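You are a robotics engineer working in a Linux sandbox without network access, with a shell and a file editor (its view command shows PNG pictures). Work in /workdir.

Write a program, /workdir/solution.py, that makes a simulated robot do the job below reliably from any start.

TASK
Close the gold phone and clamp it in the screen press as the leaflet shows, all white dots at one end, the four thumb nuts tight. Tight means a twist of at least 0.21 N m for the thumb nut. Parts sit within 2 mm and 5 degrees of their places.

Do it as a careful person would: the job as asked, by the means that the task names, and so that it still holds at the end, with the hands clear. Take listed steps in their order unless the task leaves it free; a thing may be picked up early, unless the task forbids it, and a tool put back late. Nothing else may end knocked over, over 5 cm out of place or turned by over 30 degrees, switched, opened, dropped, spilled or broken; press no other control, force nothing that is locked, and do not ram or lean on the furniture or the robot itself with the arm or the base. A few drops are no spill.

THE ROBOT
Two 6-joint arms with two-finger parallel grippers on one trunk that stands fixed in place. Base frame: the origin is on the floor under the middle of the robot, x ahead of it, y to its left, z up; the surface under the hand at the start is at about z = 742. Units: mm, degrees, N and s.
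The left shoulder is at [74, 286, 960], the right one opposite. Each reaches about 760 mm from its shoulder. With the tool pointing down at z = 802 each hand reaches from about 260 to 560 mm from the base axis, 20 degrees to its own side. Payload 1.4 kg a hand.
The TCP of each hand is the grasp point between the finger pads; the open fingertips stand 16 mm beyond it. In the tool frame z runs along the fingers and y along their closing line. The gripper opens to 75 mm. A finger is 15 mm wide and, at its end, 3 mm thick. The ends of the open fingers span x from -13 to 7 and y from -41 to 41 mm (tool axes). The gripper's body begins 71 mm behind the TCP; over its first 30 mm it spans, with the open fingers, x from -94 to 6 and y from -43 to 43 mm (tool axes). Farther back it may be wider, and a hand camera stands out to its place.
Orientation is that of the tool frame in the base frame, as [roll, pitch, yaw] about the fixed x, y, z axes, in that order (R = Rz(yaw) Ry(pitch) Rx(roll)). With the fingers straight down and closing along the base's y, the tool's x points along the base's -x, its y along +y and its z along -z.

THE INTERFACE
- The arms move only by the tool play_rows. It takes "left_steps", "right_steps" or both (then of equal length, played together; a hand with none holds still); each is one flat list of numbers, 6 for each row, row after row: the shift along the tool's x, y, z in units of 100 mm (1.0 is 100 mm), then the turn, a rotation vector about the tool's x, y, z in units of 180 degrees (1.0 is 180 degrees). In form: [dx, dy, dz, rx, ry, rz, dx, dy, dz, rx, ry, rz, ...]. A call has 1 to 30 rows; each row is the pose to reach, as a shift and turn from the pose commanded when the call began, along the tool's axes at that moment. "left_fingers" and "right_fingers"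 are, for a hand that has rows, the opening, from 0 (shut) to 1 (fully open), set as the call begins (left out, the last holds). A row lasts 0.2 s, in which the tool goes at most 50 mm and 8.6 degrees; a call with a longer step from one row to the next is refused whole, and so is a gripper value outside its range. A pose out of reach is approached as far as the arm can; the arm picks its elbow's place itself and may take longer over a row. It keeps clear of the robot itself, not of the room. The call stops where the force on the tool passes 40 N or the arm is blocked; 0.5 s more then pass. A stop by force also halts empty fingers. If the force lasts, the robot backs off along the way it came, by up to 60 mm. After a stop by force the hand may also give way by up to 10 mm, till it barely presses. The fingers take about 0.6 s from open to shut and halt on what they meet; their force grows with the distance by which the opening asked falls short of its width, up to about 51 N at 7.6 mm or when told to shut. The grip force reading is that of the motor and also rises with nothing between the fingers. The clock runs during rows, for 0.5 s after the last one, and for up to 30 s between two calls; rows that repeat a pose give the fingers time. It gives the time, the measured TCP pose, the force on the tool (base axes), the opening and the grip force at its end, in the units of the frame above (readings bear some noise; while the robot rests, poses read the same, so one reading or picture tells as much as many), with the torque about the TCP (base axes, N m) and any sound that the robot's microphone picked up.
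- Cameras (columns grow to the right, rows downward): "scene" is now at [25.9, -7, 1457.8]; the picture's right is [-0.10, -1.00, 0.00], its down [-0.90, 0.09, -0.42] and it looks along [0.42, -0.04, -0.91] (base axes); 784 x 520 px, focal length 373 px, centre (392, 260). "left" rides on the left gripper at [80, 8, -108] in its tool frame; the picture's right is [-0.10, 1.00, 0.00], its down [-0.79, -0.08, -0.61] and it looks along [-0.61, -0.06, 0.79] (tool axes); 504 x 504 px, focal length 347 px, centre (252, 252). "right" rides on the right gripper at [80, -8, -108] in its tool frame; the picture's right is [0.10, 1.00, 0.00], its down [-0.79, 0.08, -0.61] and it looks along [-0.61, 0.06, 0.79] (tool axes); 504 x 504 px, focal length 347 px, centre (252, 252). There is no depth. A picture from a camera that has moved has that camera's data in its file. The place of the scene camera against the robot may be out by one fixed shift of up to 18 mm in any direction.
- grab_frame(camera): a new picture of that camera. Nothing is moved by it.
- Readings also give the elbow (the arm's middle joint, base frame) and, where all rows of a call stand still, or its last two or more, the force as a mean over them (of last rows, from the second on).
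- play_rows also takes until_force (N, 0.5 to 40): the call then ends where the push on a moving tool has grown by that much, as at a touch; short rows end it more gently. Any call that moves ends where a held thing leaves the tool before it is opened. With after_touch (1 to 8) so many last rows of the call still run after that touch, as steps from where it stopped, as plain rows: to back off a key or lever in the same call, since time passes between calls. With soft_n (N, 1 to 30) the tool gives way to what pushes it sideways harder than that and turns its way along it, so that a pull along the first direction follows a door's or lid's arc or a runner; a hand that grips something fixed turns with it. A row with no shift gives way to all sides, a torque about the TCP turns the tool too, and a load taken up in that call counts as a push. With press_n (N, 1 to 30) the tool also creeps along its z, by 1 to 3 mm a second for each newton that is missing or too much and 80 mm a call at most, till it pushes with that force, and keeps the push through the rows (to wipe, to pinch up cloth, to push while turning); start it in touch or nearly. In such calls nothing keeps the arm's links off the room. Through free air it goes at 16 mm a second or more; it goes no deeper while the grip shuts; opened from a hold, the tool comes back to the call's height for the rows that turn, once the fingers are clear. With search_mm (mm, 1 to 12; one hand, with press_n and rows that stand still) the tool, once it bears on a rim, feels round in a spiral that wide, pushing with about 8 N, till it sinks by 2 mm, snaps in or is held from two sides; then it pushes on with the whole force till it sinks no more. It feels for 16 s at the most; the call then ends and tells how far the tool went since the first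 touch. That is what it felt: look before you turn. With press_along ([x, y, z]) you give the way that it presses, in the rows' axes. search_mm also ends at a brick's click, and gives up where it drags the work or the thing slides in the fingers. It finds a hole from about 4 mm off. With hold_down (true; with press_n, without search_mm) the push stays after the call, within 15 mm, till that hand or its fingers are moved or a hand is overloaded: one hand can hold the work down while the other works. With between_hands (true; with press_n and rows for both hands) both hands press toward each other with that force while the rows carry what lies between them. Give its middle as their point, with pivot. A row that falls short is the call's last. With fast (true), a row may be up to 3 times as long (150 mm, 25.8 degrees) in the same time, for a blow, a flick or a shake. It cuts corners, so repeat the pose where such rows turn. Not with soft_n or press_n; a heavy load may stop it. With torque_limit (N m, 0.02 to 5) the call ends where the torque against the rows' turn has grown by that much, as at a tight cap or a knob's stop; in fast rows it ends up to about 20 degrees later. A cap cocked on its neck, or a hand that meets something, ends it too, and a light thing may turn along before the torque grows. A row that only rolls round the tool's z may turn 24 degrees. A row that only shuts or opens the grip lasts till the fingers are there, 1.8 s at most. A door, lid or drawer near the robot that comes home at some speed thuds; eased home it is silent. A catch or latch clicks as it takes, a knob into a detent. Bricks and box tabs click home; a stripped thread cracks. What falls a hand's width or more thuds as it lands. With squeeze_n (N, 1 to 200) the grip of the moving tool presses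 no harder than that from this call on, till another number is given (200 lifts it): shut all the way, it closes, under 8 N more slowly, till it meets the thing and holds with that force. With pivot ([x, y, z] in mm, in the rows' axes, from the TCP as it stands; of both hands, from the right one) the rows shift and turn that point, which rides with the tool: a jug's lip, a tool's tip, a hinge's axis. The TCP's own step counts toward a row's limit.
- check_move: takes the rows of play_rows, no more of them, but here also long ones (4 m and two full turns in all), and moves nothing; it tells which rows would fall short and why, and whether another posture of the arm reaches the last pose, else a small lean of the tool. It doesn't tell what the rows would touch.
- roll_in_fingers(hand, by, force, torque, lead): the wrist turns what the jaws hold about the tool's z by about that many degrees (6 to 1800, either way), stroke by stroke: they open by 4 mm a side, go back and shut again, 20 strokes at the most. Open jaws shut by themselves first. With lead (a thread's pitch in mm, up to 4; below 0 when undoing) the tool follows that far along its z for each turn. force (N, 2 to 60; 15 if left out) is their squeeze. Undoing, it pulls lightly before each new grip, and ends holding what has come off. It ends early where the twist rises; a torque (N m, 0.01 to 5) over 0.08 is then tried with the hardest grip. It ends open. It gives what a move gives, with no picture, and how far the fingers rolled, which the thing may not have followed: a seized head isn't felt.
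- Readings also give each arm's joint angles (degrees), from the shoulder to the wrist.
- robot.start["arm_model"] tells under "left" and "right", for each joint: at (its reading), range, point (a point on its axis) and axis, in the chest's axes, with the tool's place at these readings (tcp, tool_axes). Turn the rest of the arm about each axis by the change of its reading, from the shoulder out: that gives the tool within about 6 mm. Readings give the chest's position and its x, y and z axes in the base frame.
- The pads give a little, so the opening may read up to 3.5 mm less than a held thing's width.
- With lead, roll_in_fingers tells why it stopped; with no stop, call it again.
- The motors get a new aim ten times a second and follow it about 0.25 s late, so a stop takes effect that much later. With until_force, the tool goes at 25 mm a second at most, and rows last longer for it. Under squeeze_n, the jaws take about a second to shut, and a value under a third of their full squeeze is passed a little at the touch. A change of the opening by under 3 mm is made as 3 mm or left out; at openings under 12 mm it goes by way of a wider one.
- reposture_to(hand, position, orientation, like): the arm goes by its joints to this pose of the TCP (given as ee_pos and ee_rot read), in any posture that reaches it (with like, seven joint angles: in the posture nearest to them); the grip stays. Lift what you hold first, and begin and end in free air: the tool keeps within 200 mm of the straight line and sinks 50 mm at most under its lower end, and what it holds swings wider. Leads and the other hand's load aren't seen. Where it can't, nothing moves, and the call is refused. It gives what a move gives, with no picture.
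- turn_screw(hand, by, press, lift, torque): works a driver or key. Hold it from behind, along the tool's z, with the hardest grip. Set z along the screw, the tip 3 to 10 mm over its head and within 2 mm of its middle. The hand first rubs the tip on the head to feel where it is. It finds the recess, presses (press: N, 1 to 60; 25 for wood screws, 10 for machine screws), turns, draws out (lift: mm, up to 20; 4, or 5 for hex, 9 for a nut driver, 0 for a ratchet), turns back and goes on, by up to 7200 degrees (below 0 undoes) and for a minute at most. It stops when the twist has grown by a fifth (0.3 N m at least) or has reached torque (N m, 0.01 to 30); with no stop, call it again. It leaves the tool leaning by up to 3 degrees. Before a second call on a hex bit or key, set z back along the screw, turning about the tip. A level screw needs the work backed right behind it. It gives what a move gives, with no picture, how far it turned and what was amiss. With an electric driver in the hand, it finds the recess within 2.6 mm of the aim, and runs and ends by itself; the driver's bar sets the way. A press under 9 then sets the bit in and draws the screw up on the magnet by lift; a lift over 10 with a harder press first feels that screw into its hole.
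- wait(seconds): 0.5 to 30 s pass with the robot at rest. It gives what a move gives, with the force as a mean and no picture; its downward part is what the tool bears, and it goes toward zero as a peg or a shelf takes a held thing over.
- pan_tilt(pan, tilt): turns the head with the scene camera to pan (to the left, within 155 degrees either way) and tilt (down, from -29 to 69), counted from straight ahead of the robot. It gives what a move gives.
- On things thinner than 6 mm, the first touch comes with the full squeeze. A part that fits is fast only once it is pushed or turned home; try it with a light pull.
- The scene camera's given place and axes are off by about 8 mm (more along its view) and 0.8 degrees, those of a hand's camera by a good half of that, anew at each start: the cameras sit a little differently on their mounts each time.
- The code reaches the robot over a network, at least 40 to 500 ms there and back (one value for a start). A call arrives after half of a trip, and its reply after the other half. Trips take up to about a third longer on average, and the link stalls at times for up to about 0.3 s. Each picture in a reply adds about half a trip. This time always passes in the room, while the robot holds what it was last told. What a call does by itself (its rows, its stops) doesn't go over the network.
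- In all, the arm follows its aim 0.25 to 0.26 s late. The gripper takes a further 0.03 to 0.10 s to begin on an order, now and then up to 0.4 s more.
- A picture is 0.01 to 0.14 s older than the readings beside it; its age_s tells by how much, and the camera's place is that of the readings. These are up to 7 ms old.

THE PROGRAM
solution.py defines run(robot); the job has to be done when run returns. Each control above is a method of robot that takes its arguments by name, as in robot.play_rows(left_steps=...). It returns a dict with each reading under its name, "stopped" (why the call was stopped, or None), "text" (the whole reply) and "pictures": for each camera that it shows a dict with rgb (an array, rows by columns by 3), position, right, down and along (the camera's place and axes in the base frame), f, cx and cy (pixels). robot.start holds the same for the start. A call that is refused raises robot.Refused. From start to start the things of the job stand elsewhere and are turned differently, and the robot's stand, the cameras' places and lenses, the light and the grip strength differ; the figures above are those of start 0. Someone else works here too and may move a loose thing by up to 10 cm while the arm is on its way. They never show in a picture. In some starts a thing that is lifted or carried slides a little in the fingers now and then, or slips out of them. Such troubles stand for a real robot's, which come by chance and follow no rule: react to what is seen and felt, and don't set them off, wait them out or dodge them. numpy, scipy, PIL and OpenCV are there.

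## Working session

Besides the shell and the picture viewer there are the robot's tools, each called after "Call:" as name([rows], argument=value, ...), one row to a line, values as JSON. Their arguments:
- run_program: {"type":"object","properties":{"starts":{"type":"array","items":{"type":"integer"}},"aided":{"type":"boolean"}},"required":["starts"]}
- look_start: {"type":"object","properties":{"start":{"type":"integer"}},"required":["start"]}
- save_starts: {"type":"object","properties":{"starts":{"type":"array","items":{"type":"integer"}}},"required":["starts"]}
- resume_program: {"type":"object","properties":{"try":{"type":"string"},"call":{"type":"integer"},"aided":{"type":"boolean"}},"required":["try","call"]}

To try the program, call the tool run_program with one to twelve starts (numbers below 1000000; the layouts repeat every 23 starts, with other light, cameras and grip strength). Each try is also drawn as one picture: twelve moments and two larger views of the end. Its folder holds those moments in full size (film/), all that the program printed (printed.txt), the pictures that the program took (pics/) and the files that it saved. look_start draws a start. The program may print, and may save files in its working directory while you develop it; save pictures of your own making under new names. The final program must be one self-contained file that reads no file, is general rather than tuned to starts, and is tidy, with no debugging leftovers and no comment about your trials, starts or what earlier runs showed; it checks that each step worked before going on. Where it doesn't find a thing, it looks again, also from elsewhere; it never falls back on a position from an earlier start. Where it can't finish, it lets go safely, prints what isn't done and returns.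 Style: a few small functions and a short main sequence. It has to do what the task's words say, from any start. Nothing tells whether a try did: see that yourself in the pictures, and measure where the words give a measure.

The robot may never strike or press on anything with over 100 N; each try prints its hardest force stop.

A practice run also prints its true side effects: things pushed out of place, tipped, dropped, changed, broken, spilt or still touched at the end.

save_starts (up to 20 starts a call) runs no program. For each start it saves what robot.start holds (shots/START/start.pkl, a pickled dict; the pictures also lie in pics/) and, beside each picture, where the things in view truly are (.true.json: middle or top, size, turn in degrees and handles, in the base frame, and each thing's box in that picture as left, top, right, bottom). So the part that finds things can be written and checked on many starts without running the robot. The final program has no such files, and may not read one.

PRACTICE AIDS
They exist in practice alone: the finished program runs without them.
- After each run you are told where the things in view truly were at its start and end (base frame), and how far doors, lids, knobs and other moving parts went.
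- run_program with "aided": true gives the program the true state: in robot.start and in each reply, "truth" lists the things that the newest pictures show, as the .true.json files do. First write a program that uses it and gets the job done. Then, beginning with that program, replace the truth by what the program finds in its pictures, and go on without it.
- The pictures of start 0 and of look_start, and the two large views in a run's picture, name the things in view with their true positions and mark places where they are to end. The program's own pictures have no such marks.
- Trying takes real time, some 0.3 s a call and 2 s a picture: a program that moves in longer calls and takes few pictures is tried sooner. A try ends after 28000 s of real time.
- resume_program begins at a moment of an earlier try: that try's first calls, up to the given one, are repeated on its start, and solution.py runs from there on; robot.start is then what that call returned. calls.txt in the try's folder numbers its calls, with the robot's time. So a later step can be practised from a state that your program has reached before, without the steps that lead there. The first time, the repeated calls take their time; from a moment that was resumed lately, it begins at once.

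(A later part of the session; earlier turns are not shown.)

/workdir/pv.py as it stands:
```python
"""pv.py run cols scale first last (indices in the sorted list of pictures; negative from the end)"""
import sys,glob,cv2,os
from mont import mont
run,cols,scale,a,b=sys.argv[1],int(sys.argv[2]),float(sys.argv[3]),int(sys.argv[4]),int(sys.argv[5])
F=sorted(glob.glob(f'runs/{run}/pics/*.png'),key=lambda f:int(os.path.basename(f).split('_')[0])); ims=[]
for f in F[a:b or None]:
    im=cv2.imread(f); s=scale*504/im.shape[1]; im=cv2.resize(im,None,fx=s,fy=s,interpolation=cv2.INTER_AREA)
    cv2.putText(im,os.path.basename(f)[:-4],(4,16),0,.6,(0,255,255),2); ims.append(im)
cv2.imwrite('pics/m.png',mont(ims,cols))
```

View /workdir/pics/m.png

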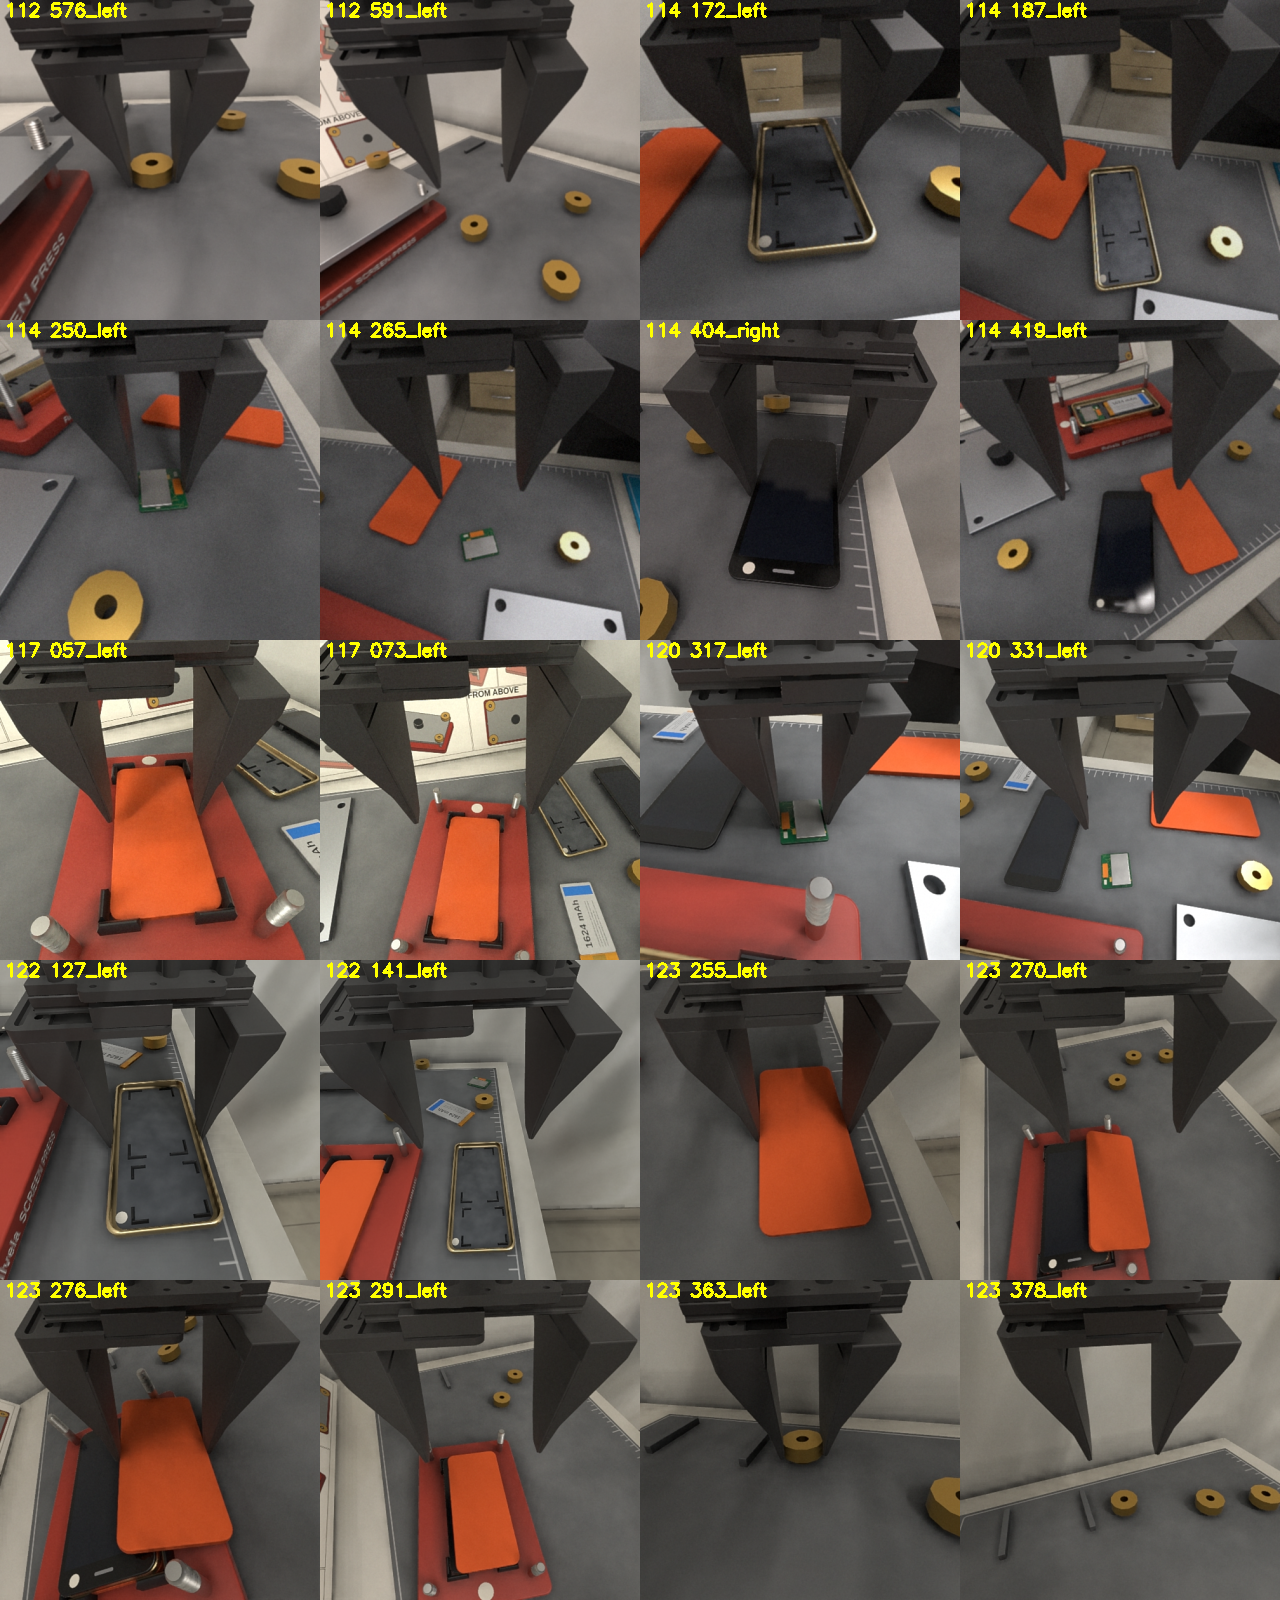

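Call:
run_program(starts=[124,125,126,127,128,129,130,131,132,133,134])

```text
start 124: the program ran to its end; ended at 1853 s after 1288 calls; force stops 0; side effects: none; picture: runs/055_start124/film.png
truly, at the start (base frame, mm): screen press base middle [542.0, 121.0, 770.0], turned 32.0 degrees; pressing pad middle [265.0, 124.0, 744.0], turned -45.0 degrees; open gold phone middle [654.0, 39.0, 745.0], turned 45.0 degrees; small logic board middle [455.0, 26.0, 744.0], turned 175.0 degrees; narrow silver battery middle [464.0, -58.0, 744.0], turned -23.0 degrees; small phone screen middle [718.0, -25.0, 751.0], turned 45.0 degrees; pressing pad middle [375.0, 14.0, 744.0], turned -45.0 degrees; press plate middle [420.0, 253.0, 756.0], turned 42.0 degrees; thumb nut middle [492.0, -20.0, 749.0], turned -69.0 degrees; thumb nut middle [528.0, -108.0, 749.0], turned -5.0 degrees; thumb nut middle [583.0, -40.0, 749.0], turned -135.0 degrees; thumb nut middle [370.0, 119.0, 749.0], turned -55.0 degrees; tablet battery middle [325.0, 375.0, 745.0], turned -45.0 degrees; shield can middle [194.0, 251.0, 744.0], turned -45.0 degrees; tablet main board middle [223.0, 329.0, 751.0], turned -45.0 degrees; tablet battery middle [269.0, 431.0, 745.0], turned -45.0 degrees
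truly, at the end (base frame, mm): screen press base middle [542.0, 121.0, 770.0], turned 32.0 degrees; press plate middle [542.0, 120.0, 791.0], turned 32.0 degrees; thumb nut middle [580.0, 197.0, 790.0], turned -58.0 degrees; thumb nut middle [457.0, 121.0, 790.0], turned 30.0 degrees; thumb nut middle [505.0, 45.0, 790.0], turned -141.0 degrees; thumb nut middle [627.0, 121.0, 790.0], turned 30.0 degrees; tablet main board middle [223.0, 329.0, 751.0], turned -45.0 degrees; tablet battery middle [269.0, 431.0, 745.0], turned -45.0 degrees; tablet battery middle [325.0, 375.0, 745.0], turned -45.0 degrees; shield can middle [194.0, 251.0, 744.0], turned -45.0 degrees; open tablet middle [127.0, 537.0, 755.0], turned -45.0 degrees; tablet leaflet middle [289.0, 699.0, 873.0], turned -45.0 degrees

start 125: the program ran to its end; ended at 2645 s after 1238 calls; force stops 0; side effects: none; picture: runs/055_start125/film.png
truly, at the start (base frame, mm): screen press base middle [507.0, 141.0, 770.0], turned 59.0 degrees; pressing pad middle [236.0, 171.0, 744.0], turned -43.0 degrees; open gold phone middle [619.0, 74.0, 745.0], turned 45.0 degrees; small logic board middle [518.0, -152.0, 744.0], turned 46.0 degrees; narrow silver battery middle [473.0, -95.0, 744.0], turned -140.0 degrees; small phone screen middle [674.0, 15.0, 751.0], turned 47.0 degrees; pressing pad middle [348.0, 63.0, 744.0], turned -55.0 degrees; press plate middle [424.0, 315.0, 756.0], turned -46.0 degrees; thumb nut middle [422.0, -20.0, 749.0], turned -28.0 degrees; thumb nut middle [563.0, -6.0, 749.0], turned 127.0 degrees; thumb nut middle [548.0, -102.0, 749.0], turned 105.0 degrees; thumb nut middle [347.0, 183.0, 749.0], turned 68.0 degrees; tablet main board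 middle [187.0, 364.0, 751.0], turned -45.0 degrees; tablet battery middle [290.0, 410.0, 745.0], turned -45.0 degrees; tablet battery middle [233.0, 467.0, 745.0], turned -45.0 degrees
truly, at the end (base frame, mm): screen press base middle [507.0, 142.0, 770.0], turned 59.0 degrees; press plate middle [506.0, 142.0, 791.0], turned -122.0 degrees; thumb nut middle [507.0, 57.0, 790.0], turned -132.0 degrees; thumb nut middle [583.0, 179.0, 790.0], turned 126.0 degrees; thumb nut middle [431.0, 104.0, 790.0], turned 128.0 degrees; thumb nut middle [506.0, 226.0, 790.0], turned 43.0 degrees; tablet main board middle [187.0, 364.0, 751.0], turned -45.0 degrees; tablet battery middle [233.0, 467.0, 745.0], turned -45.0 degrees; tablet battery middle [290.0, 410.0, 745.0], turned -45.0 degrees; open tablet middle [92.0, 573.0, 755.0], turned -45.0 degrees; tablet leaflet middle [254.0, 734.0, 873.0], turned -45.0 degrees

start 126: the program ran to its end; ended at 1647 s after 947 calls; force stops 0; side effects: none; picture: runs/055_start126/film.png
truly, at the start (base frame, mm): screen press base middle [494.0, 177.0, 770.0], turned -46.0 degrees; pressing pad middle [229.0, 161.0, 744.0], turned -41.0 degrees; open gold phone middle [619.0, 70.0, 745.0], turned 49.0 degrees; small logic board middle [537.0, -143.0, 744.0], turned 17.0 degrees; narrow silver battery middle [444.0, -35.0, 744.0], turned -38.0 degrees; small phone screen middle [674.0, 11.0, 751.0], turned 44.0 degrees; pressing pad middle [352.0, 44.0, 744.0], turned -115.0 degrees; press plate middle [368.0, 307.0, 756.0], turned 45.0 degrees; thumb nut middle [530.0, -2.0, 749.0], turned 47.0 degrees; thumb nut middle [496.0, -99.0, 749.0], turned -145.0 degrees; thumb nut middle [599.0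, -62.0, 749.0], turned 158.0 degrees; thumb nut middle [309.0, 186.0, 749.0], turned -26.0 degrees; tablet battery middle [290.0, 410.0, 745.0], turned -45.0 degrees; tablet main board middle [187.0, 364.0, 751.0], turned -45.0 degrees; tablet battery middle [233.0, 467.0, 745.0], turned -45.0 degrees; press leaflet middle [691.0, 334.0, 873.0], turned -44.0 degrees
truly, at the end (base frame, mm): screen press base middle [494.0, 177.0, 770.0], turned -46.0 degrees; press plate middle [494.0, 177.0, 791.0], turned 134.0 degrees; thumb nut middle [576.0, 157.0, 790.0], turned 43.0 degrees; thumb nut middle [512.0, 94.0, 790.0], turned -153.0 degrees; thumb nut middle [411.0, 198.0, 790.0], turned -169.0 degrees; thumb nut middle [476.0, 260.0, 790.0], turned -33.0 degrees; tablet main board middle [187.0, 364.0, 751.0], turned -45.0 degrees; tablet battery middle [233.0, 467.0, 745.0], turned -45.0 degrees; tablet battery middle [290.0, 410.0, 745.0], turned -45.0 degrees; open tablet middle [92.0, 573.0, 755.0], turned -45.0 degrees; tablet leaflet middle [254.0, 734.0, 873.0], turned -45.0 degrees

start 127: the program ran to its end; ended at 1708 s after 1153 calls; force stops 0; side effects: none; picture: runs/055_start127/film.png
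truly, at the start (base frame, mm): screen press base middle [508.0, 122.0, 770.0], turned -50.0 degrees; pressing pad middle [257.0, 107.0, 744.0], turned -34.0 degrees; open gold phone middle [610.0, 22.0, 745.0], turned 46.0 degrees; small logic board middle [433.0, -5.0, 744.0], turned -133.0 degrees; narrow silver battery middle [447.0, -93.0, 744.0], turned -127.0 degrees; small phone screen middle [676.0, -59.0, 751.0], turned 49.0 degrees; pressing pad middle [341.0, -19.0, 744.0], turned -43.0 degrees; press plate middle [366.0, 219.0, 756.0], turned 43.0 degrees; thumb nut middle [487.0, -144.0, 749.0], turned -11.0 degrees; thumb nut middle [581.0, -139.0, 749.0], turned 44.0 degrees; thumb nut middle [629.0, -190.0, 747.0], turned 60.0 degrees; thumb nut middle [403.0, 36.0, 749.0], turned -137.0 degrees; tablet main board middle [187.0, 293.0, 751.0], turned -45.0 degrees; tablet battery middle [290.0, 339.0, 745.0], turned -45.0 degrees; tablet battery middle [233.0, 396.0, 745.0], turned -45.0 degrees; press leaflet middle [629.0, 319.0, 873.0], turned -45.0 degrees
truly, at the end (base frame, mm): screen press base middle [508.0, 122.0, 770.0], turned -50.0 degrees; press plate middle [508.0, 121.0, 791.0], turned -50.0 degrees; thumb nut middle [427.0, 148.0, 790.0], turned 13.0 degrees; thumb nut middle [496.0, 206.0, 790.0], turned 96.0 degrees; thumb nut middle [519.0, 38.0, 790.0], turned 118.0 degrees; thumb nut middle [588.0, 95.0, 790.0], turned -152.0 degrees; tablet battery middle [233.0, 396.0, 745.0], turned -45.0 degrees; tablet main board middle [187.0, 293.0, 751.0], turned -45.0 degrees; open tablet middle [92.0, 502.0, 755.0], turned -45.0 degrees; tablet battery middle [290.0, 339.0, 745.0], turned -45.0 degrees; tablet leaflet middle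 [254.0, 664.0, 873.0], turned -45.0 degrees

start 128: the program ran to its end; ended at 1559 s after 869 calls; force stops 0; side effects: none; picture: runs/055_start128/film.png
truly, at the start (base frame, mm): screen press base middle [469.0, 211.0, 770.0], turned -13.0 degrees; pressing pad middle [203.0, 186.0, 744.0], turned -44.0 degrees; open gold phone middle [596.0, 106.0, 745.0], turned 49.0 degrees; small logic board middle [387.0, 96.0, 744.0], turned 94.0 degrees; narrow silver battery middle [298.0, 188.0, 744.0], turned 137.0 degrees; small phone screen middle [647.0, 46.0, 751.0], turned 45.0 degrees; pressing pad middle [325.0, 85.0, 744.0], turned -66.0 degrees; press plate middle [325.0, 339.0, 756.0], turned 47.0 degrees; thumb nut middle [532.0, 18.0, 749.0], turned 9.0 degrees; thumb nut middle [439.0, 56.0, 749.0], turned -54.0 degrees; thumb nut middle [521.0, -163.0, 747.0], turned 107.0 degrees; thumb nut middle [240.0, 247.0, 749.0], turned 143.0 degrees; tablet battery middle [255.0, 445.0, 745.0], turned -45.0 degrees; tablet main board middle [152.0, 400.0, 751.0], turned -45.0 degrees; tablet battery middle [198.0, 502.0, 745.0], turned -45.0 degrees; press leaflet middle [674.0, 342.0, 873.0], turned -45.0 degrees
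truly, at the end (base frame, mm): screen press base middle [469.0, 212.0, 770.0], turned -13.0 degrees; press plate middle [468.0, 212.0, 791.0], turned -13.0 degrees; thumb nut middle [389.0, 184.0, 790.0], turned -11.0 degrees; thumb nut middle [549.0, 239.0, 790.0], turned -60.0 degrees; thumb nut middle [529.0, 152.0, 790.0], turned 113.0 degrees; thumb nut middle [409.0, 271.0, 790.0], turned 165.0 degrees; tablet main board middle [152.0, 400.0, 751.0], turned -45.0 degrees; tablet battery middle [255.0, 445.0, 745.0], turned -45.0 degrees; tablet battery middle [198.0, 502.0, 745.0], turned -45.0 degrees; open tablet middle [57.0, 608.0, 755.0], turned -45.0 degrees; tablet speaker middle [-67.0, 527.0, 745.0], turned -45.0 degrees; tablet leaflet middle [218.0, 770.0, 873.0], turned -45.0 degrees

start 129: the program ran to its end; ended at 1469 s after 781 calls; force stops 0; side effects: none; picture: runs/055_start129/film.png
truly, at the start (base frame, mm): screen press base middle [479.0, 247.0, 770.0], turned -44.0 degrees; pressing pad middle [230.0, 230.0, 744.0], turned -45.0 degrees; open gold phone middle [623.0, 148.0, 745.0], turned 52.0 degrees; small logic board middle [600.0, -56.0, 744.0], turned 128.0 degrees; narrow silver battery middle [520.0, -47.0, 744.0], turned 68.0 degrees; small phone screen middle [681.0, 86.0, 751.0], turned 46.0 degrees; pressing pad middle [363.0, 138.0, 744.0], turned -64.0 degrees; press plate middle [367.0, 374.0, 756.0], turned 44.0 degrees; thumb nut middle [490.0, 42.0, 749.0], turned 110.0 degrees; thumb nut middle [537.0, 92.0, 749.0], turned -32.0 degrees; thumb nut middle [565.0, 41.0, 749.0], turned 112.0 degrees; thumb nut middle [288.0, 266.0, 749.0], turned -170.0 degrees; tablet main board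 middle [187.0, 435.0, 751.0], turned -45.0 degrees; tablet battery middle [290.0, 481.0, 745.0], turned -45.0 degrees; tablet battery middle [233.0, 537.0, 745.0], turned -45.0 degrees; press leaflet middle [711.0, 348.0, 873.0], turned -46.0 degrees
truly, at the end (base frame, mm): screen press base middle [479.0, 247.0, 770.0], turned -44.0 degrees; press plate middle [479.0, 247.0, 791.0], turned 136.0 degrees; thumb nut middle [562.0, 229.0, 790.0], turned 103.0 degrees; thumb nut middle [459.0, 329.0, 790.0], turned 106.0 degrees; thumb nut middle [396.0, 265.0, 790.0], turned 121.0 degrees; thumb nut middle [499.0, 165.0, 790.0], turned 21.0 degrees; tablet main board middle [187.0, 435.0, 751.0], turned -45.0 degrees; tablet battery middle [290.0, 481.0, 745.0], turned -45.0 degrees; tablet battery middle [233.0, 537.0, 745.0], turned -45.0 degrees; open tablet middle [92.0, 643.0, 755.0], turned -45.0 degrees; tablet speaker middle [-32.0, 562.0, 745.0], turned -45.0 degrees; tablet leaflet middle [254.0, 805.0, 873.0], turned -45.0 degrees

start 130: the program ran to its end; ended at 1582 s after 1074 calls; force stops 0; side effects: none; picture: runs/055_start130/film.png
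truly, at the start (base frame, mm): screen press base middle [497.0, 195.0, 770.0], turned -51.0 degrees; pressing pad middle [259.0, 150.0, 744.0], turned -60.0 degrees; open gold phone middle [595.0, 57.0, 745.0], turned 42.0 degrees; small logic board middle [465.0, 39.0, 744.0], turned 92.0 degrees; narrow silver battery middle [439.0, -69.0, 744.0], turned -32.0 degrees; small phone screen middle [674.0, 15.0, 751.0], turned 49.0 degrees; pressing pad middle [351.0, 21.0, 744.0], turned -72.0 degrees; press plate middle [368.0, 304.0, 756.0], turned 45.0 degrees; thumb nut middle [595.0, -65.0, 749.0], turned -150.0 degrees; thumb nut middle [509.0, -56.0, 749.0], turned -24.0 degrees; thumb nut middle [529.0, -124.0, 749.0], turned 53.0 degrees; thumb nut middle [413.0, 114.0, 749.0], turned 41.0 degrees; tablet main board middle [187.0, 364.0, 751.0], turned -45.0 degrees; tablet battery middle [290.0, 410.0, 745.0], turned -45.0 degrees; tablet battery middle [233.0, 467.0, 745.0], turned -45.0 degrees; press leaflet middle [649.0, 351.0, 873.0], turned -46.0 degrees
truly, at the end (base frame, mm): screen press base middle [497.0, 195.0, 770.0], turned -51.0 degrees; press plate middle [497.0, 194.0, 791.0], turned 129.0 degrees; thumb nut middle [507.0, 110.0, 790.0], turned -145.0 degrees; thumb nut middle [417.0, 223.0, 790.0], turned -62.0 degrees; thumb nut middle [488.0, 279.0, 790.0], turned 64.0 degrees; thumb nut middle [577.0, 166.0, 790.0], turned 17.0 degrees; tablet main board middle [187.0, 364.0, 751.0], turned -45.0 degrees; tablet battery middle [233.0, 467.0, 745.0], turned -45.0 degrees; tablet battery middle [290.0, 410.0, 745.0], turned -45.0 degrees; open tablet middle [92.0, 573.0, 755.0], turned -45.0 degrees; tablet leaflet middle [254.0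, 734.0, 873.0], turned -45.0 degrees

start 131: the program ran to its end; ended at 1657 s after 996 calls; force stops 0; side effects: none; picture: runs/055_start131/film.png
truly, at the start (base frame, mm): screen press base middle [493.0, 152.0, 770.0], turned -43.0 degrees; pressing pad middle [407.0, -23.0, 744.0], turned 44.0 degrees; open gold phone middle [619.0, 74.0, 745.0], turned 45.0 degrees; small logic board middle [427.0, -111.0, 744.0], turned 62.0 degrees; narrow silver battery middle [492.0, -55.0, 744.0], turned -47.0 degrees; small phone screen middle [682.0, 11.0, 751.0], turned 45.0 degrees; pressing pad middle [353.0, 90.0, 744.0], turned 109.0 degrees; press plate middle [368.0, 304.0, 756.0], turned 45.0 degrees; thumb nut middle [542.0, -4.0, 749.0], turned -175.0 degrees; thumb nut middle [525.0, -117.0, 749.0], turned 50.0 degrees; thumb nut middle [605.0, -106.0, 749.0], turned 43.0 degrees; thumb nut middle [277.0, 206.0, 749.0], turned 166.0 degrees; tablet main board middle [187.0, 364.0, 751.0], turned -45.0 degrees; tablet battery middle [290.0, 410.0, 745.0], turned -45.0 degrees; tablet battery middle [233.0, 467.0, 745.0], turned -45.0 degrees
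truly, at the end (base frame, mm): screen press base middle [494.0, 152.0, 770.0], turned -43.0 degrees; press plate middle [492.0, 152.0, 791.0], turned 137.0 degrees; thumb nut middle [410.0, 167.0, 790.0], turned 171.0 degrees; thumb nut middle [577.0, 136.0, 790.0], turned 66.0 degrees; thumb nut middle [471.0, 234.0, 790.0], turned 55.0 degrees; thumb nut middle [516.0, 70.0, 790.0], turned -18.0 degrees; tablet main board middle [187.0, 364.0, 751.0], turned -45.0 degrees; tablet battery middle [233.0, 467.0, 745.0], turned -45.0 degrees; tablet battery middle [290.0, 410.0, 745.0], turned -45.0 degrees; open tablet middle [92.0, 573.0, 755.0], turned -45.0 degrees; tablet leaflet middle [254.0, 734.0, 873.0], turned -45.0 degrees

start 132: the program ran to its end; ended at 1413 s after 896 calls; force stops 0; side effects: none; picture: runs/055_start132/film.png
truly, at the start (base frame, mm): screen press base middle [493.0, 228.0, 770.0], turned -43.0 degrees; pressing pad middle [269.0, 192.0, 744.0], turned -40.0 degrees; open gold phone middle [618.0, 155.0, 745.0], turned 48.0 degrees; small logic board middle [434.0, 56.0, 744.0], turned -23.0 degrees; narrow silver battery middle [562.0, -43.0, 744.0], turned 151.0 degrees; small phone screen middle [682.0, 81.0, 751.0], turned 45.0 degrees; pressing pad middle [385.0, 128.0, 744.0], turned 41.0 degrees; press plate middle [398.0, 381.0, 756.0], turned -130.0 degrees; thumb nut middle [447.0, -11.0, 749.0], turned 46.0 degrees; thumb nut middle [528.0, 66.0, 749.0], turned -37.0 degrees; thumb nut middle [505.0, 4.0, 749.0], turned 146.0 degrees; thumb nut middle [260.0, 317.0, 749.0], turned -166.0 degrees; tablet main board middle [187.0, 435.0, 751.0], turned -45.0 degrees; tablet battery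 middle [290.0, 481.0, 745.0], turned -45.0 degrees; tablet battery middle [233.0, 537.0, 745.0], turned -45.0 degrees; antenna block middle [11.0, 520.0, 745.0], turned -45.0 degrees
truly, at the end (base frame, mm): screen press base middle [493.0, 228.0, 770.0], turned -43.0 degrees; pressing pad middle [494.0, 228.0, 760.0], turned -43.0 degrees; press plate middle [492.0, 228.0, 791.0], turned -43.0 degrees; thumb nut middle [576.0, 212.0, 790.0], turned 47.0 degrees; thumb nut middle [410.0, 244.0, 790.0], turned -37.0 degrees; thumb nut middle [471.0, 310.0, 790.0], turned 172.0 degrees; thumb nut middle [515.0, 146.0, 790.0], turned -70.0 degrees; tablet main board middle [187.0, 435.0, 751.0], turned -45.0 degrees; tablet battery middle [290.0, 481.0, 745.0], turned -45.0 degrees; tablet battery middle [233.0, 537.0, 745.0], turned -45.0 degrees; open tablet middle [92.0, 643.0, 755.0], turned -45.0 degrees; tablet leaflet middle [254.0, 805.0, 873.0], turned -45.0 degrees

start 133: the program ran to its end; ended at 1593 s after 908 calls; force stops 0; side effects: none; picture: runs/055_start133/film.png
truly, at the start (base frame, mm): screen press base middle [503.0, 272.0, 770.0], turned 116.0 degrees; pressing pad middle [230.0, 230.0, 744.0], turned -45.0 degrees; open gold phone middle [624.0, 154.0, 745.0], turned 40.0 degrees; small logic board middle [533.0, -112.0, 744.0], turned 162.0 degrees; narrow silver battery middle [453.0, 46.0, 744.0], turned -58.0 degrees; small phone screen middle [674.0, 84.0, 751.0], turned 43.0 degrees; pressing pad middle [378.0, 159.0, 744.0], turned -87.0 degrees; press plate middle [355.0, 384.0, 756.0], turned 47.0 degrees; thumb nut middle [537.0, 75.0, 749.0], turned 83.0 degrees; thumb nut middle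 [565.0, -12.0, 749.0], turned -167.0 degrees; thumb nut middle [490.0, -71.0, 749.0], turned 88.0 degrees; thumb nut middle [287.0, 276.0, 749.0], turned -70.0 degrees; tablet main board middle [187.0, 435.0, 751.0], turned -45.0 degrees; tablet battery middle [290.0, 481.0, 745.0], turned -45.0 degrees; press leaflet middle [603.0, 460.0, 873.0], turned -45.0 degrees
truly, at the end (base frame, mm): screen press base middle [503.0, 272.0, 770.0], turned 116.0 degrees; press plate middle [503.0, 271.0, 791.0], turned 115.0 degrees; thumb nut middle [432.0, 317.0, 790.0], turned 70.0 degrees; thumb nut middle [494.0, 187.0, 790.0], turned -161.0 degrees; thumb nut middle [575.0, 226.0, 790.0], turned 123.0 degrees; thumb nut middle [513.0, 356.0, 790.0], turned 151.0 degrees; tablet main board middle [187.0, 435.0, 751.0], turned -45.0 degrees; tablet battery middle [290.0, 481.0, 745.0], turned -45.0 degrees; tablet battery middle [233.0, 537.0, 745.0], turned -45.0 degrees; antenna block middle [11.0, 520.0, 745.0], turned -45.0 degrees; open tablet middle [92.0, 643.0, 755.0], turned -45.0 degrees; tablet speaker middle [-32.0, 562.0, 745.0], turned -45.0 degrees; press leaflet middle [603.0, 460.0, 873.0], turned -45.0 degrees

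start 134: the program ran to its end; ended at 1176 s after 537 calls; force stops 0; side effects: none; picture: runs/055_start134/film.png
truly, at the start (base frame, mm): screen press base middle [463.0, 196.0, 770.0], turned 143.0 degrees; pressing pad middle [208.0, 180.0, 744.0], turned -47.0 degrees; open gold phone middle [594.0, 116.0, 745.0], turned 44.0 degrees; small logic board middle [506.0, -94.0, 744.0], turned 79.0 degrees; narrow silver battery middle [434.0, -26.0, 744.0], turned 161.0 degrees; small phone screen middle [643.0, 54.0, 751.0], turned 45.0 degrees; pressing pad middle [360.0, 80.0, 744.0], turned -173.0 degrees; press plate middle [341.0, 330.0, 756.0], turned 49.0 degrees; thumb nut middle [457.0, 30.0, 749.0], turned -124.0 degrees; thumb nut middle [503.0, 2.0, 749.0], turned -143.0 degrees; thumb nut middle [578.0, -22.0, 749.0], turned 152.0 degrees; thumb nut middle [249.0, 240.0, 749.0], turned -109.0 degrees; tablet battery middle [255.0, 445.0, 745.0], turned -45.0 degrees; tablet main board middle [152.0, 400.0, 751.0], turned -45.0 degrees; press leaflet middle [581.0, 404.0, 873.0], turned -44.0 degrees; tablet battery middle [198.0, 502.0, 745.0], turned -45.0 degrees
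truly, at the end (base frame, mm): screen press base middle [463.0, 196.0, 770.0], turned 143.0 degrees; pressing pad middle [208.0, 180.0, 744.0], turned -47.0 degrees; open gold phone middle [463.0, 197.0, 766.0], turned 143.0 degrees; small phone screen middle [463.0, 197.0, 771.0], turned 143.0 degrees; pressing pad middle [463.0, 196.0, 760.0], turned 142.0 degrees; press plate middle [341.0, 330.0, 756.0], turned 49.0 degrees; thumb nut middle [457.0, 30.0, 749.0], turned -124.0 degrees; thumb nut middle [503.0, 2.0, 749.0], turned -143.0 degrees; thumb nut middle [578.0, -22.0, 749.0], turned 152.0 degrees; thumb nut middle [249.0, 240.0, 749.0], turned -109.0 degrees; tablet main board middle [152.0, 400.0, 751.0], turned -45.0 degrees; tablet battery middle [255.0, 445.0, 745.0], turned -45.0 degrees; tablet battery middle [198.0, 502.0, 745.0], turned -45.0 degrees; open tablet middle [57.0, 608.0, 755.0], turned -45.0 degrees; tablet speaker middle [-67.0, 527.0, 745.0], turned -45.0 degrees; tablet leaflet middle [218.0, 770.0, 873.0], turned -45.0 degrees
Stopped: the pad is not where it was. Not done: second pad, plate, a nut, a nut, a nut, a nut, running the nuts down, tightening the nuts
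```

```bash
cd /workdir; ls runs/055_start134/pics/*.png | wc -l; python3 pv.py 055_start134 7 0.42 -49 0; cat s/f_bench.py
```

```text
109


# ---------------------------------------------------------------- the bench as the robot knows it

KINDS = ("base", "plate", "pad", "pad", "screen", "phone", "battery", "nut", "nut", "nut", "nut", "board")
LYING = (4, 4, 0.1, 0.1, 0.1, 5)
EXACT, NOWHERE = np.zeros(6), shift(z=-SURFACE)
LEAST_MERIT = {"mat": 1.02, "nut": 1.15, "battery": 1.05, "board": 0.85, "phone": 0.75}


class Bench:
    """The robot, the mat and the parts, and the ways to look at them."""

    def __init__(self, robot):
        self.robot, self.belief, self.vain_pushes = robot, Belief(), []
        self.room = Node(self.belief, None, np.eye(4), EXACT, DECK)
        self.arms = [Arm(robot, side, self.room) for side in SHOULDER]
        self.arms[1].other, self.arms[0].other = self.arms
        self.head, self.place = (Node(self.belief, self.room, np.eye(4), EXACT) for _ in range(2))
        self.mat, self.rails, *self.parts = [Node(self.belief, self.room, NOWHERE, EXACT, SHAPES[kind], kind)
                                             for kind in ("mat", "rails", *KINDS)]
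        self.base, self.screen, self.phone = (self.parts[KINDS.index(kind)] for kind in ("base", "screen", "phone"))

    def scenery(self):
        hands = [node for arm in self.arms for node in (arm.tool, *arm.fingers)]
        return [self.mat, self.room, *hands, *[thing for thing in (self.rails, *self.parts) if thing.pose[2, 3] > 0]]

    def picture(self, arm):
        """A view from a hand, taken once the arm has stopped swinging."""
        for _ in range(5):
            picture = self.robot.grab_frame(camera=arm.side)["pictures"][arm.side]
            swing = to_twist(inv(arm.measured @ arm.camera.local) @ camera_pose(picture))
            if norm(swing[:3]) < 2 and norm(swing[3:]) < 0.35:
                break
            dev_log("  swinging", swing)  #DEV
            arm.rest()
        travelled = norm((arm.joints - arm.pictured) * (1, 1, 0.5, 0.5, 0.5, 0.3))
        arm.tool.forget(min(1.0, 0.1 + travelled / 40), SLACK)
        arm.pictured = arm.joints
        return View(picture, arm.camera)

    def overview(self, pan, down):
        self.robot.pan_tilt(pan=pan, tilt=down)
        self.robot.wait(seconds=0.5)
        picture = self.robot.grab_frame(camera="scene")["pictures"]["scene"]
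        self.head.hang(self.room, camera_pose(picture), (12, 12, 15, 0.6, 0.6, 0.6))
        return View(picture, self.head)

    def track(self, view, schedule):
        """Fits all that is known to a view, and turns round the parts that show their mark at the other end."""
        things = self.scenery()
        wanted = [thing for thing in things if thing.kind != "robot" or thing.parent is view.camera.parent]
        align(view, things, wanted, schedule)
        for part in self.parts:
            marked = part.kind not in SYMMETRY and part.parent is self.room and view.camera is not self.head
            if marked and part.seen > WELL_SEEN and part.match > GOOD_MATCH and view.shows_reversed(things, part):
                dev_log("REVERSED", part.kind)  #DEV
                self.lay(part, part.pose @ turn(Z, 180.0))
                align(view, things, [part], NEAR)
        dev_view(self, view)  #DEV

    def look(self, arm, part):
        """Updates the belief from a hand's view; with more doubt if the part at work or the press fits poorly."""
        view, before = self.picture(arm), self.belief.save()
        self.track(view, NEAR)
        matches = {thing: thing.match for thing in (part, self.base) if thing.seen > WELL_SEEN}
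        if min(matches.values(), default=1) < SURE_MATCH:
            first = self.belief.save()
            self.belief.restore(before)
            arm.tool.doubt((3, 3, 3, 0.7, 0.7, 0.7))
            self.base.doubt((3, 3, 0, 0, 0, 3))
            part.doubt((4, 4, 1.5, 3, 3, 6))
            self.track(view, WIDE)
            dev_log("  second look", list(matches.values()), [thing.match for thing in matches])  #DEV
            if sum(thing.match - match for thing, match in matches.items()) < 0.08:
                self.belief.restore(first)
        return view

    def lay(self, part, pose):
        """Takes a part to lie at a pose: flat if that is all on the mat, else the more roughly the more it leans."""
        corners = apply(inv(self.mat.pose) @ pose, part.shape.foot(pose, 2, 2))
        flat = part is self.mat or (np.abs(corners) < (*(self.mat.shape.half + 3), 1)).all()
        lean = min(8.0, 2.5 + tilt(pose) / 4)
        part.hang(self.room, pose, LYING if flat else (4, 4, 1 + lean / 4, lean, lean, 3 + lean))

    def on_bench(self, pose, margin=0):
        x, y, _ = apply(inv(self.mat.pose), pose[:3, 3])
        return abs(x) < 210 - margin and margin - 320 < y < 290 - margin

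    def supports(self, part):
        return [thing for thing in self.scenery()
                if thing.kind != "robot" and thing is not part and not thing.rests_on(part)]

    def settled(self, view, part, pose):
        """Where a part that is seen at this pose truly lies: along the line of sight, where it meets what is there."""
        sight = pose[:3, 3] - view.camera.pose[:3, 3]
        poses = shift(*np.outer(sight / sight[Z], SURFACE + np.arange(60, -4, -2) - pose[2, 3])) @ pose
        foot = apply(poses, part.shape.foot(pose, 13, 7) * (0.85, 0.85, 1))
        sunk = (tops(self.supports(part), foot) > foot[..., Z] - 1).mean(1)
        return poses[np.argmax(sunk >= min(0.07, sunk.max()))]

    def perches(self, view, part, pose):
        """The ways in which a part that is seen at this pose may lean on other things."""
        steps = {"nut": (20, 45, 90), "board": (18, 38, 58), "battery": (18, 38, 58)}.get(part.kind, (10, 24))
        way, angle = combinations(range(0, 360, 45), steps)
        hinges = shift(z=0.6 * part.shape.face) @ turn(Z, way)
        return [self.settled(view, part, one) for one in pose @ hinges @ turn(X, angle) @ inv(hinges)]

    def try_pose(self, view, part, pose, strayed):
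        """How well a part fits a view when it is matched from this pose on, and the belief that results."""
        before = self.belief.save()
        for _ in range(1 + (tilt(pose) > 30)):
            self.lay(part, pose)
            align(view, self.scenery(), [part], NEAR if view.camera is not self.head or part is self.mat else FINE)
            pose = part.pose
        hidden = strayed and part.kind != "nut" and not view.shows_face(self.scenery(), part)
        credible = part.seen > WELL_SEEN / (1 + (part is self.mat)) and not hidden
        result = part.match * credible, self.belief.save()
        self.belief.restore(before)
        return result

    def check_side(self, view, nut):
        """Takes a nut to lie the other way up if that fits the view better."""
        match, belief = self.try_pose(view, nut, nut.pose @ nut.shape.upturned(), False)
        if match > max(SURE_MATCH, nut.match, self.try_pose(view, nut, nut.pose, False)[0]):
            dev_log("OTHER SIDE", match, nut.match)  #DEV
            self.belief.restore(belief)

    def guesses(self, view, part, around, radius, strayed):
        """Likeness and pose of the few spots in a view that look most like a part."""
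        before = self.belief.save()
        ground = [thing for thing in self.scenery()
                  if thing is not part and (thing is self.mat or thing.rests_on(part))]
        others = [thing for thing in self.scenery()
                  if thing not in (part, *ground) and (not strayed or thing.kind in ("robot", part.kind))]
        found, may_flip = [], strayed and part.kind in ("board", "battery")
        for attitude, least in ((np.eye(4), 0.12), (part.shape.upturned(), 0.45))[:1 + may_flip]:
            part.hang(self.room, shift(*around) @ turn(Z, heading(part.pose)), LYING)
            found += [(likeness, pose) for likeness, pose in likely_poses(view, part, attitude, ground, others, radius)
                      if likeness > least and (self.on_bench(pose) if ground else pose[:2, 0] @ pose[:2, 3] > 0)]
        self.belief.restore(before)
        found.sort(key=lambda guess: -guess[0])
        return [(likeness, pose) for likeness, pose in found[:3] if likeness > 0.7 * found[0][0]]

    def find(self, view, part, around, radius, strayed=False):
        """Seeks a part in a view, near a point at the height of its foot. One that has strayed may lie on others."""
        def rate(likeness, poses):
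            for pose in poses:
                match, belief = self.try_pose(view, part, pose, strayed)
                options.append((match + likeness, belief))
                dev_find(self, part, belief, match, likeness)  #DEV

        least = LEAST_MERIT.get(part.kind, 0.9) + 0.1 * (strayed and part.kind != "nut")
        options, guesses = [(least, self.belief.save())], self.guesses(view, part, around, radius, strayed)
        for likeness, pose in guesses:
            rate(likeness, [pose, self.settled(view, part, pose)] if strayed else [pose])
        for likeness, pose in guesses[:2]:
            if strayed and part is not self.base and max(merit for merit, _ in options) < likeness + 0.85:
                rate(likeness - 0.1, self.perches(view, part, pose))
        merit, belief = max(options, key=lambda option: option[0])
        self.belief.restore(belief)
        dev_log("found" if merit > least else "not found", part.kind, part.pose[:3, 3], heading(part.pose), tilt(part.pose), part.match, merit, len(options))  #DEV
        return merit > least
```

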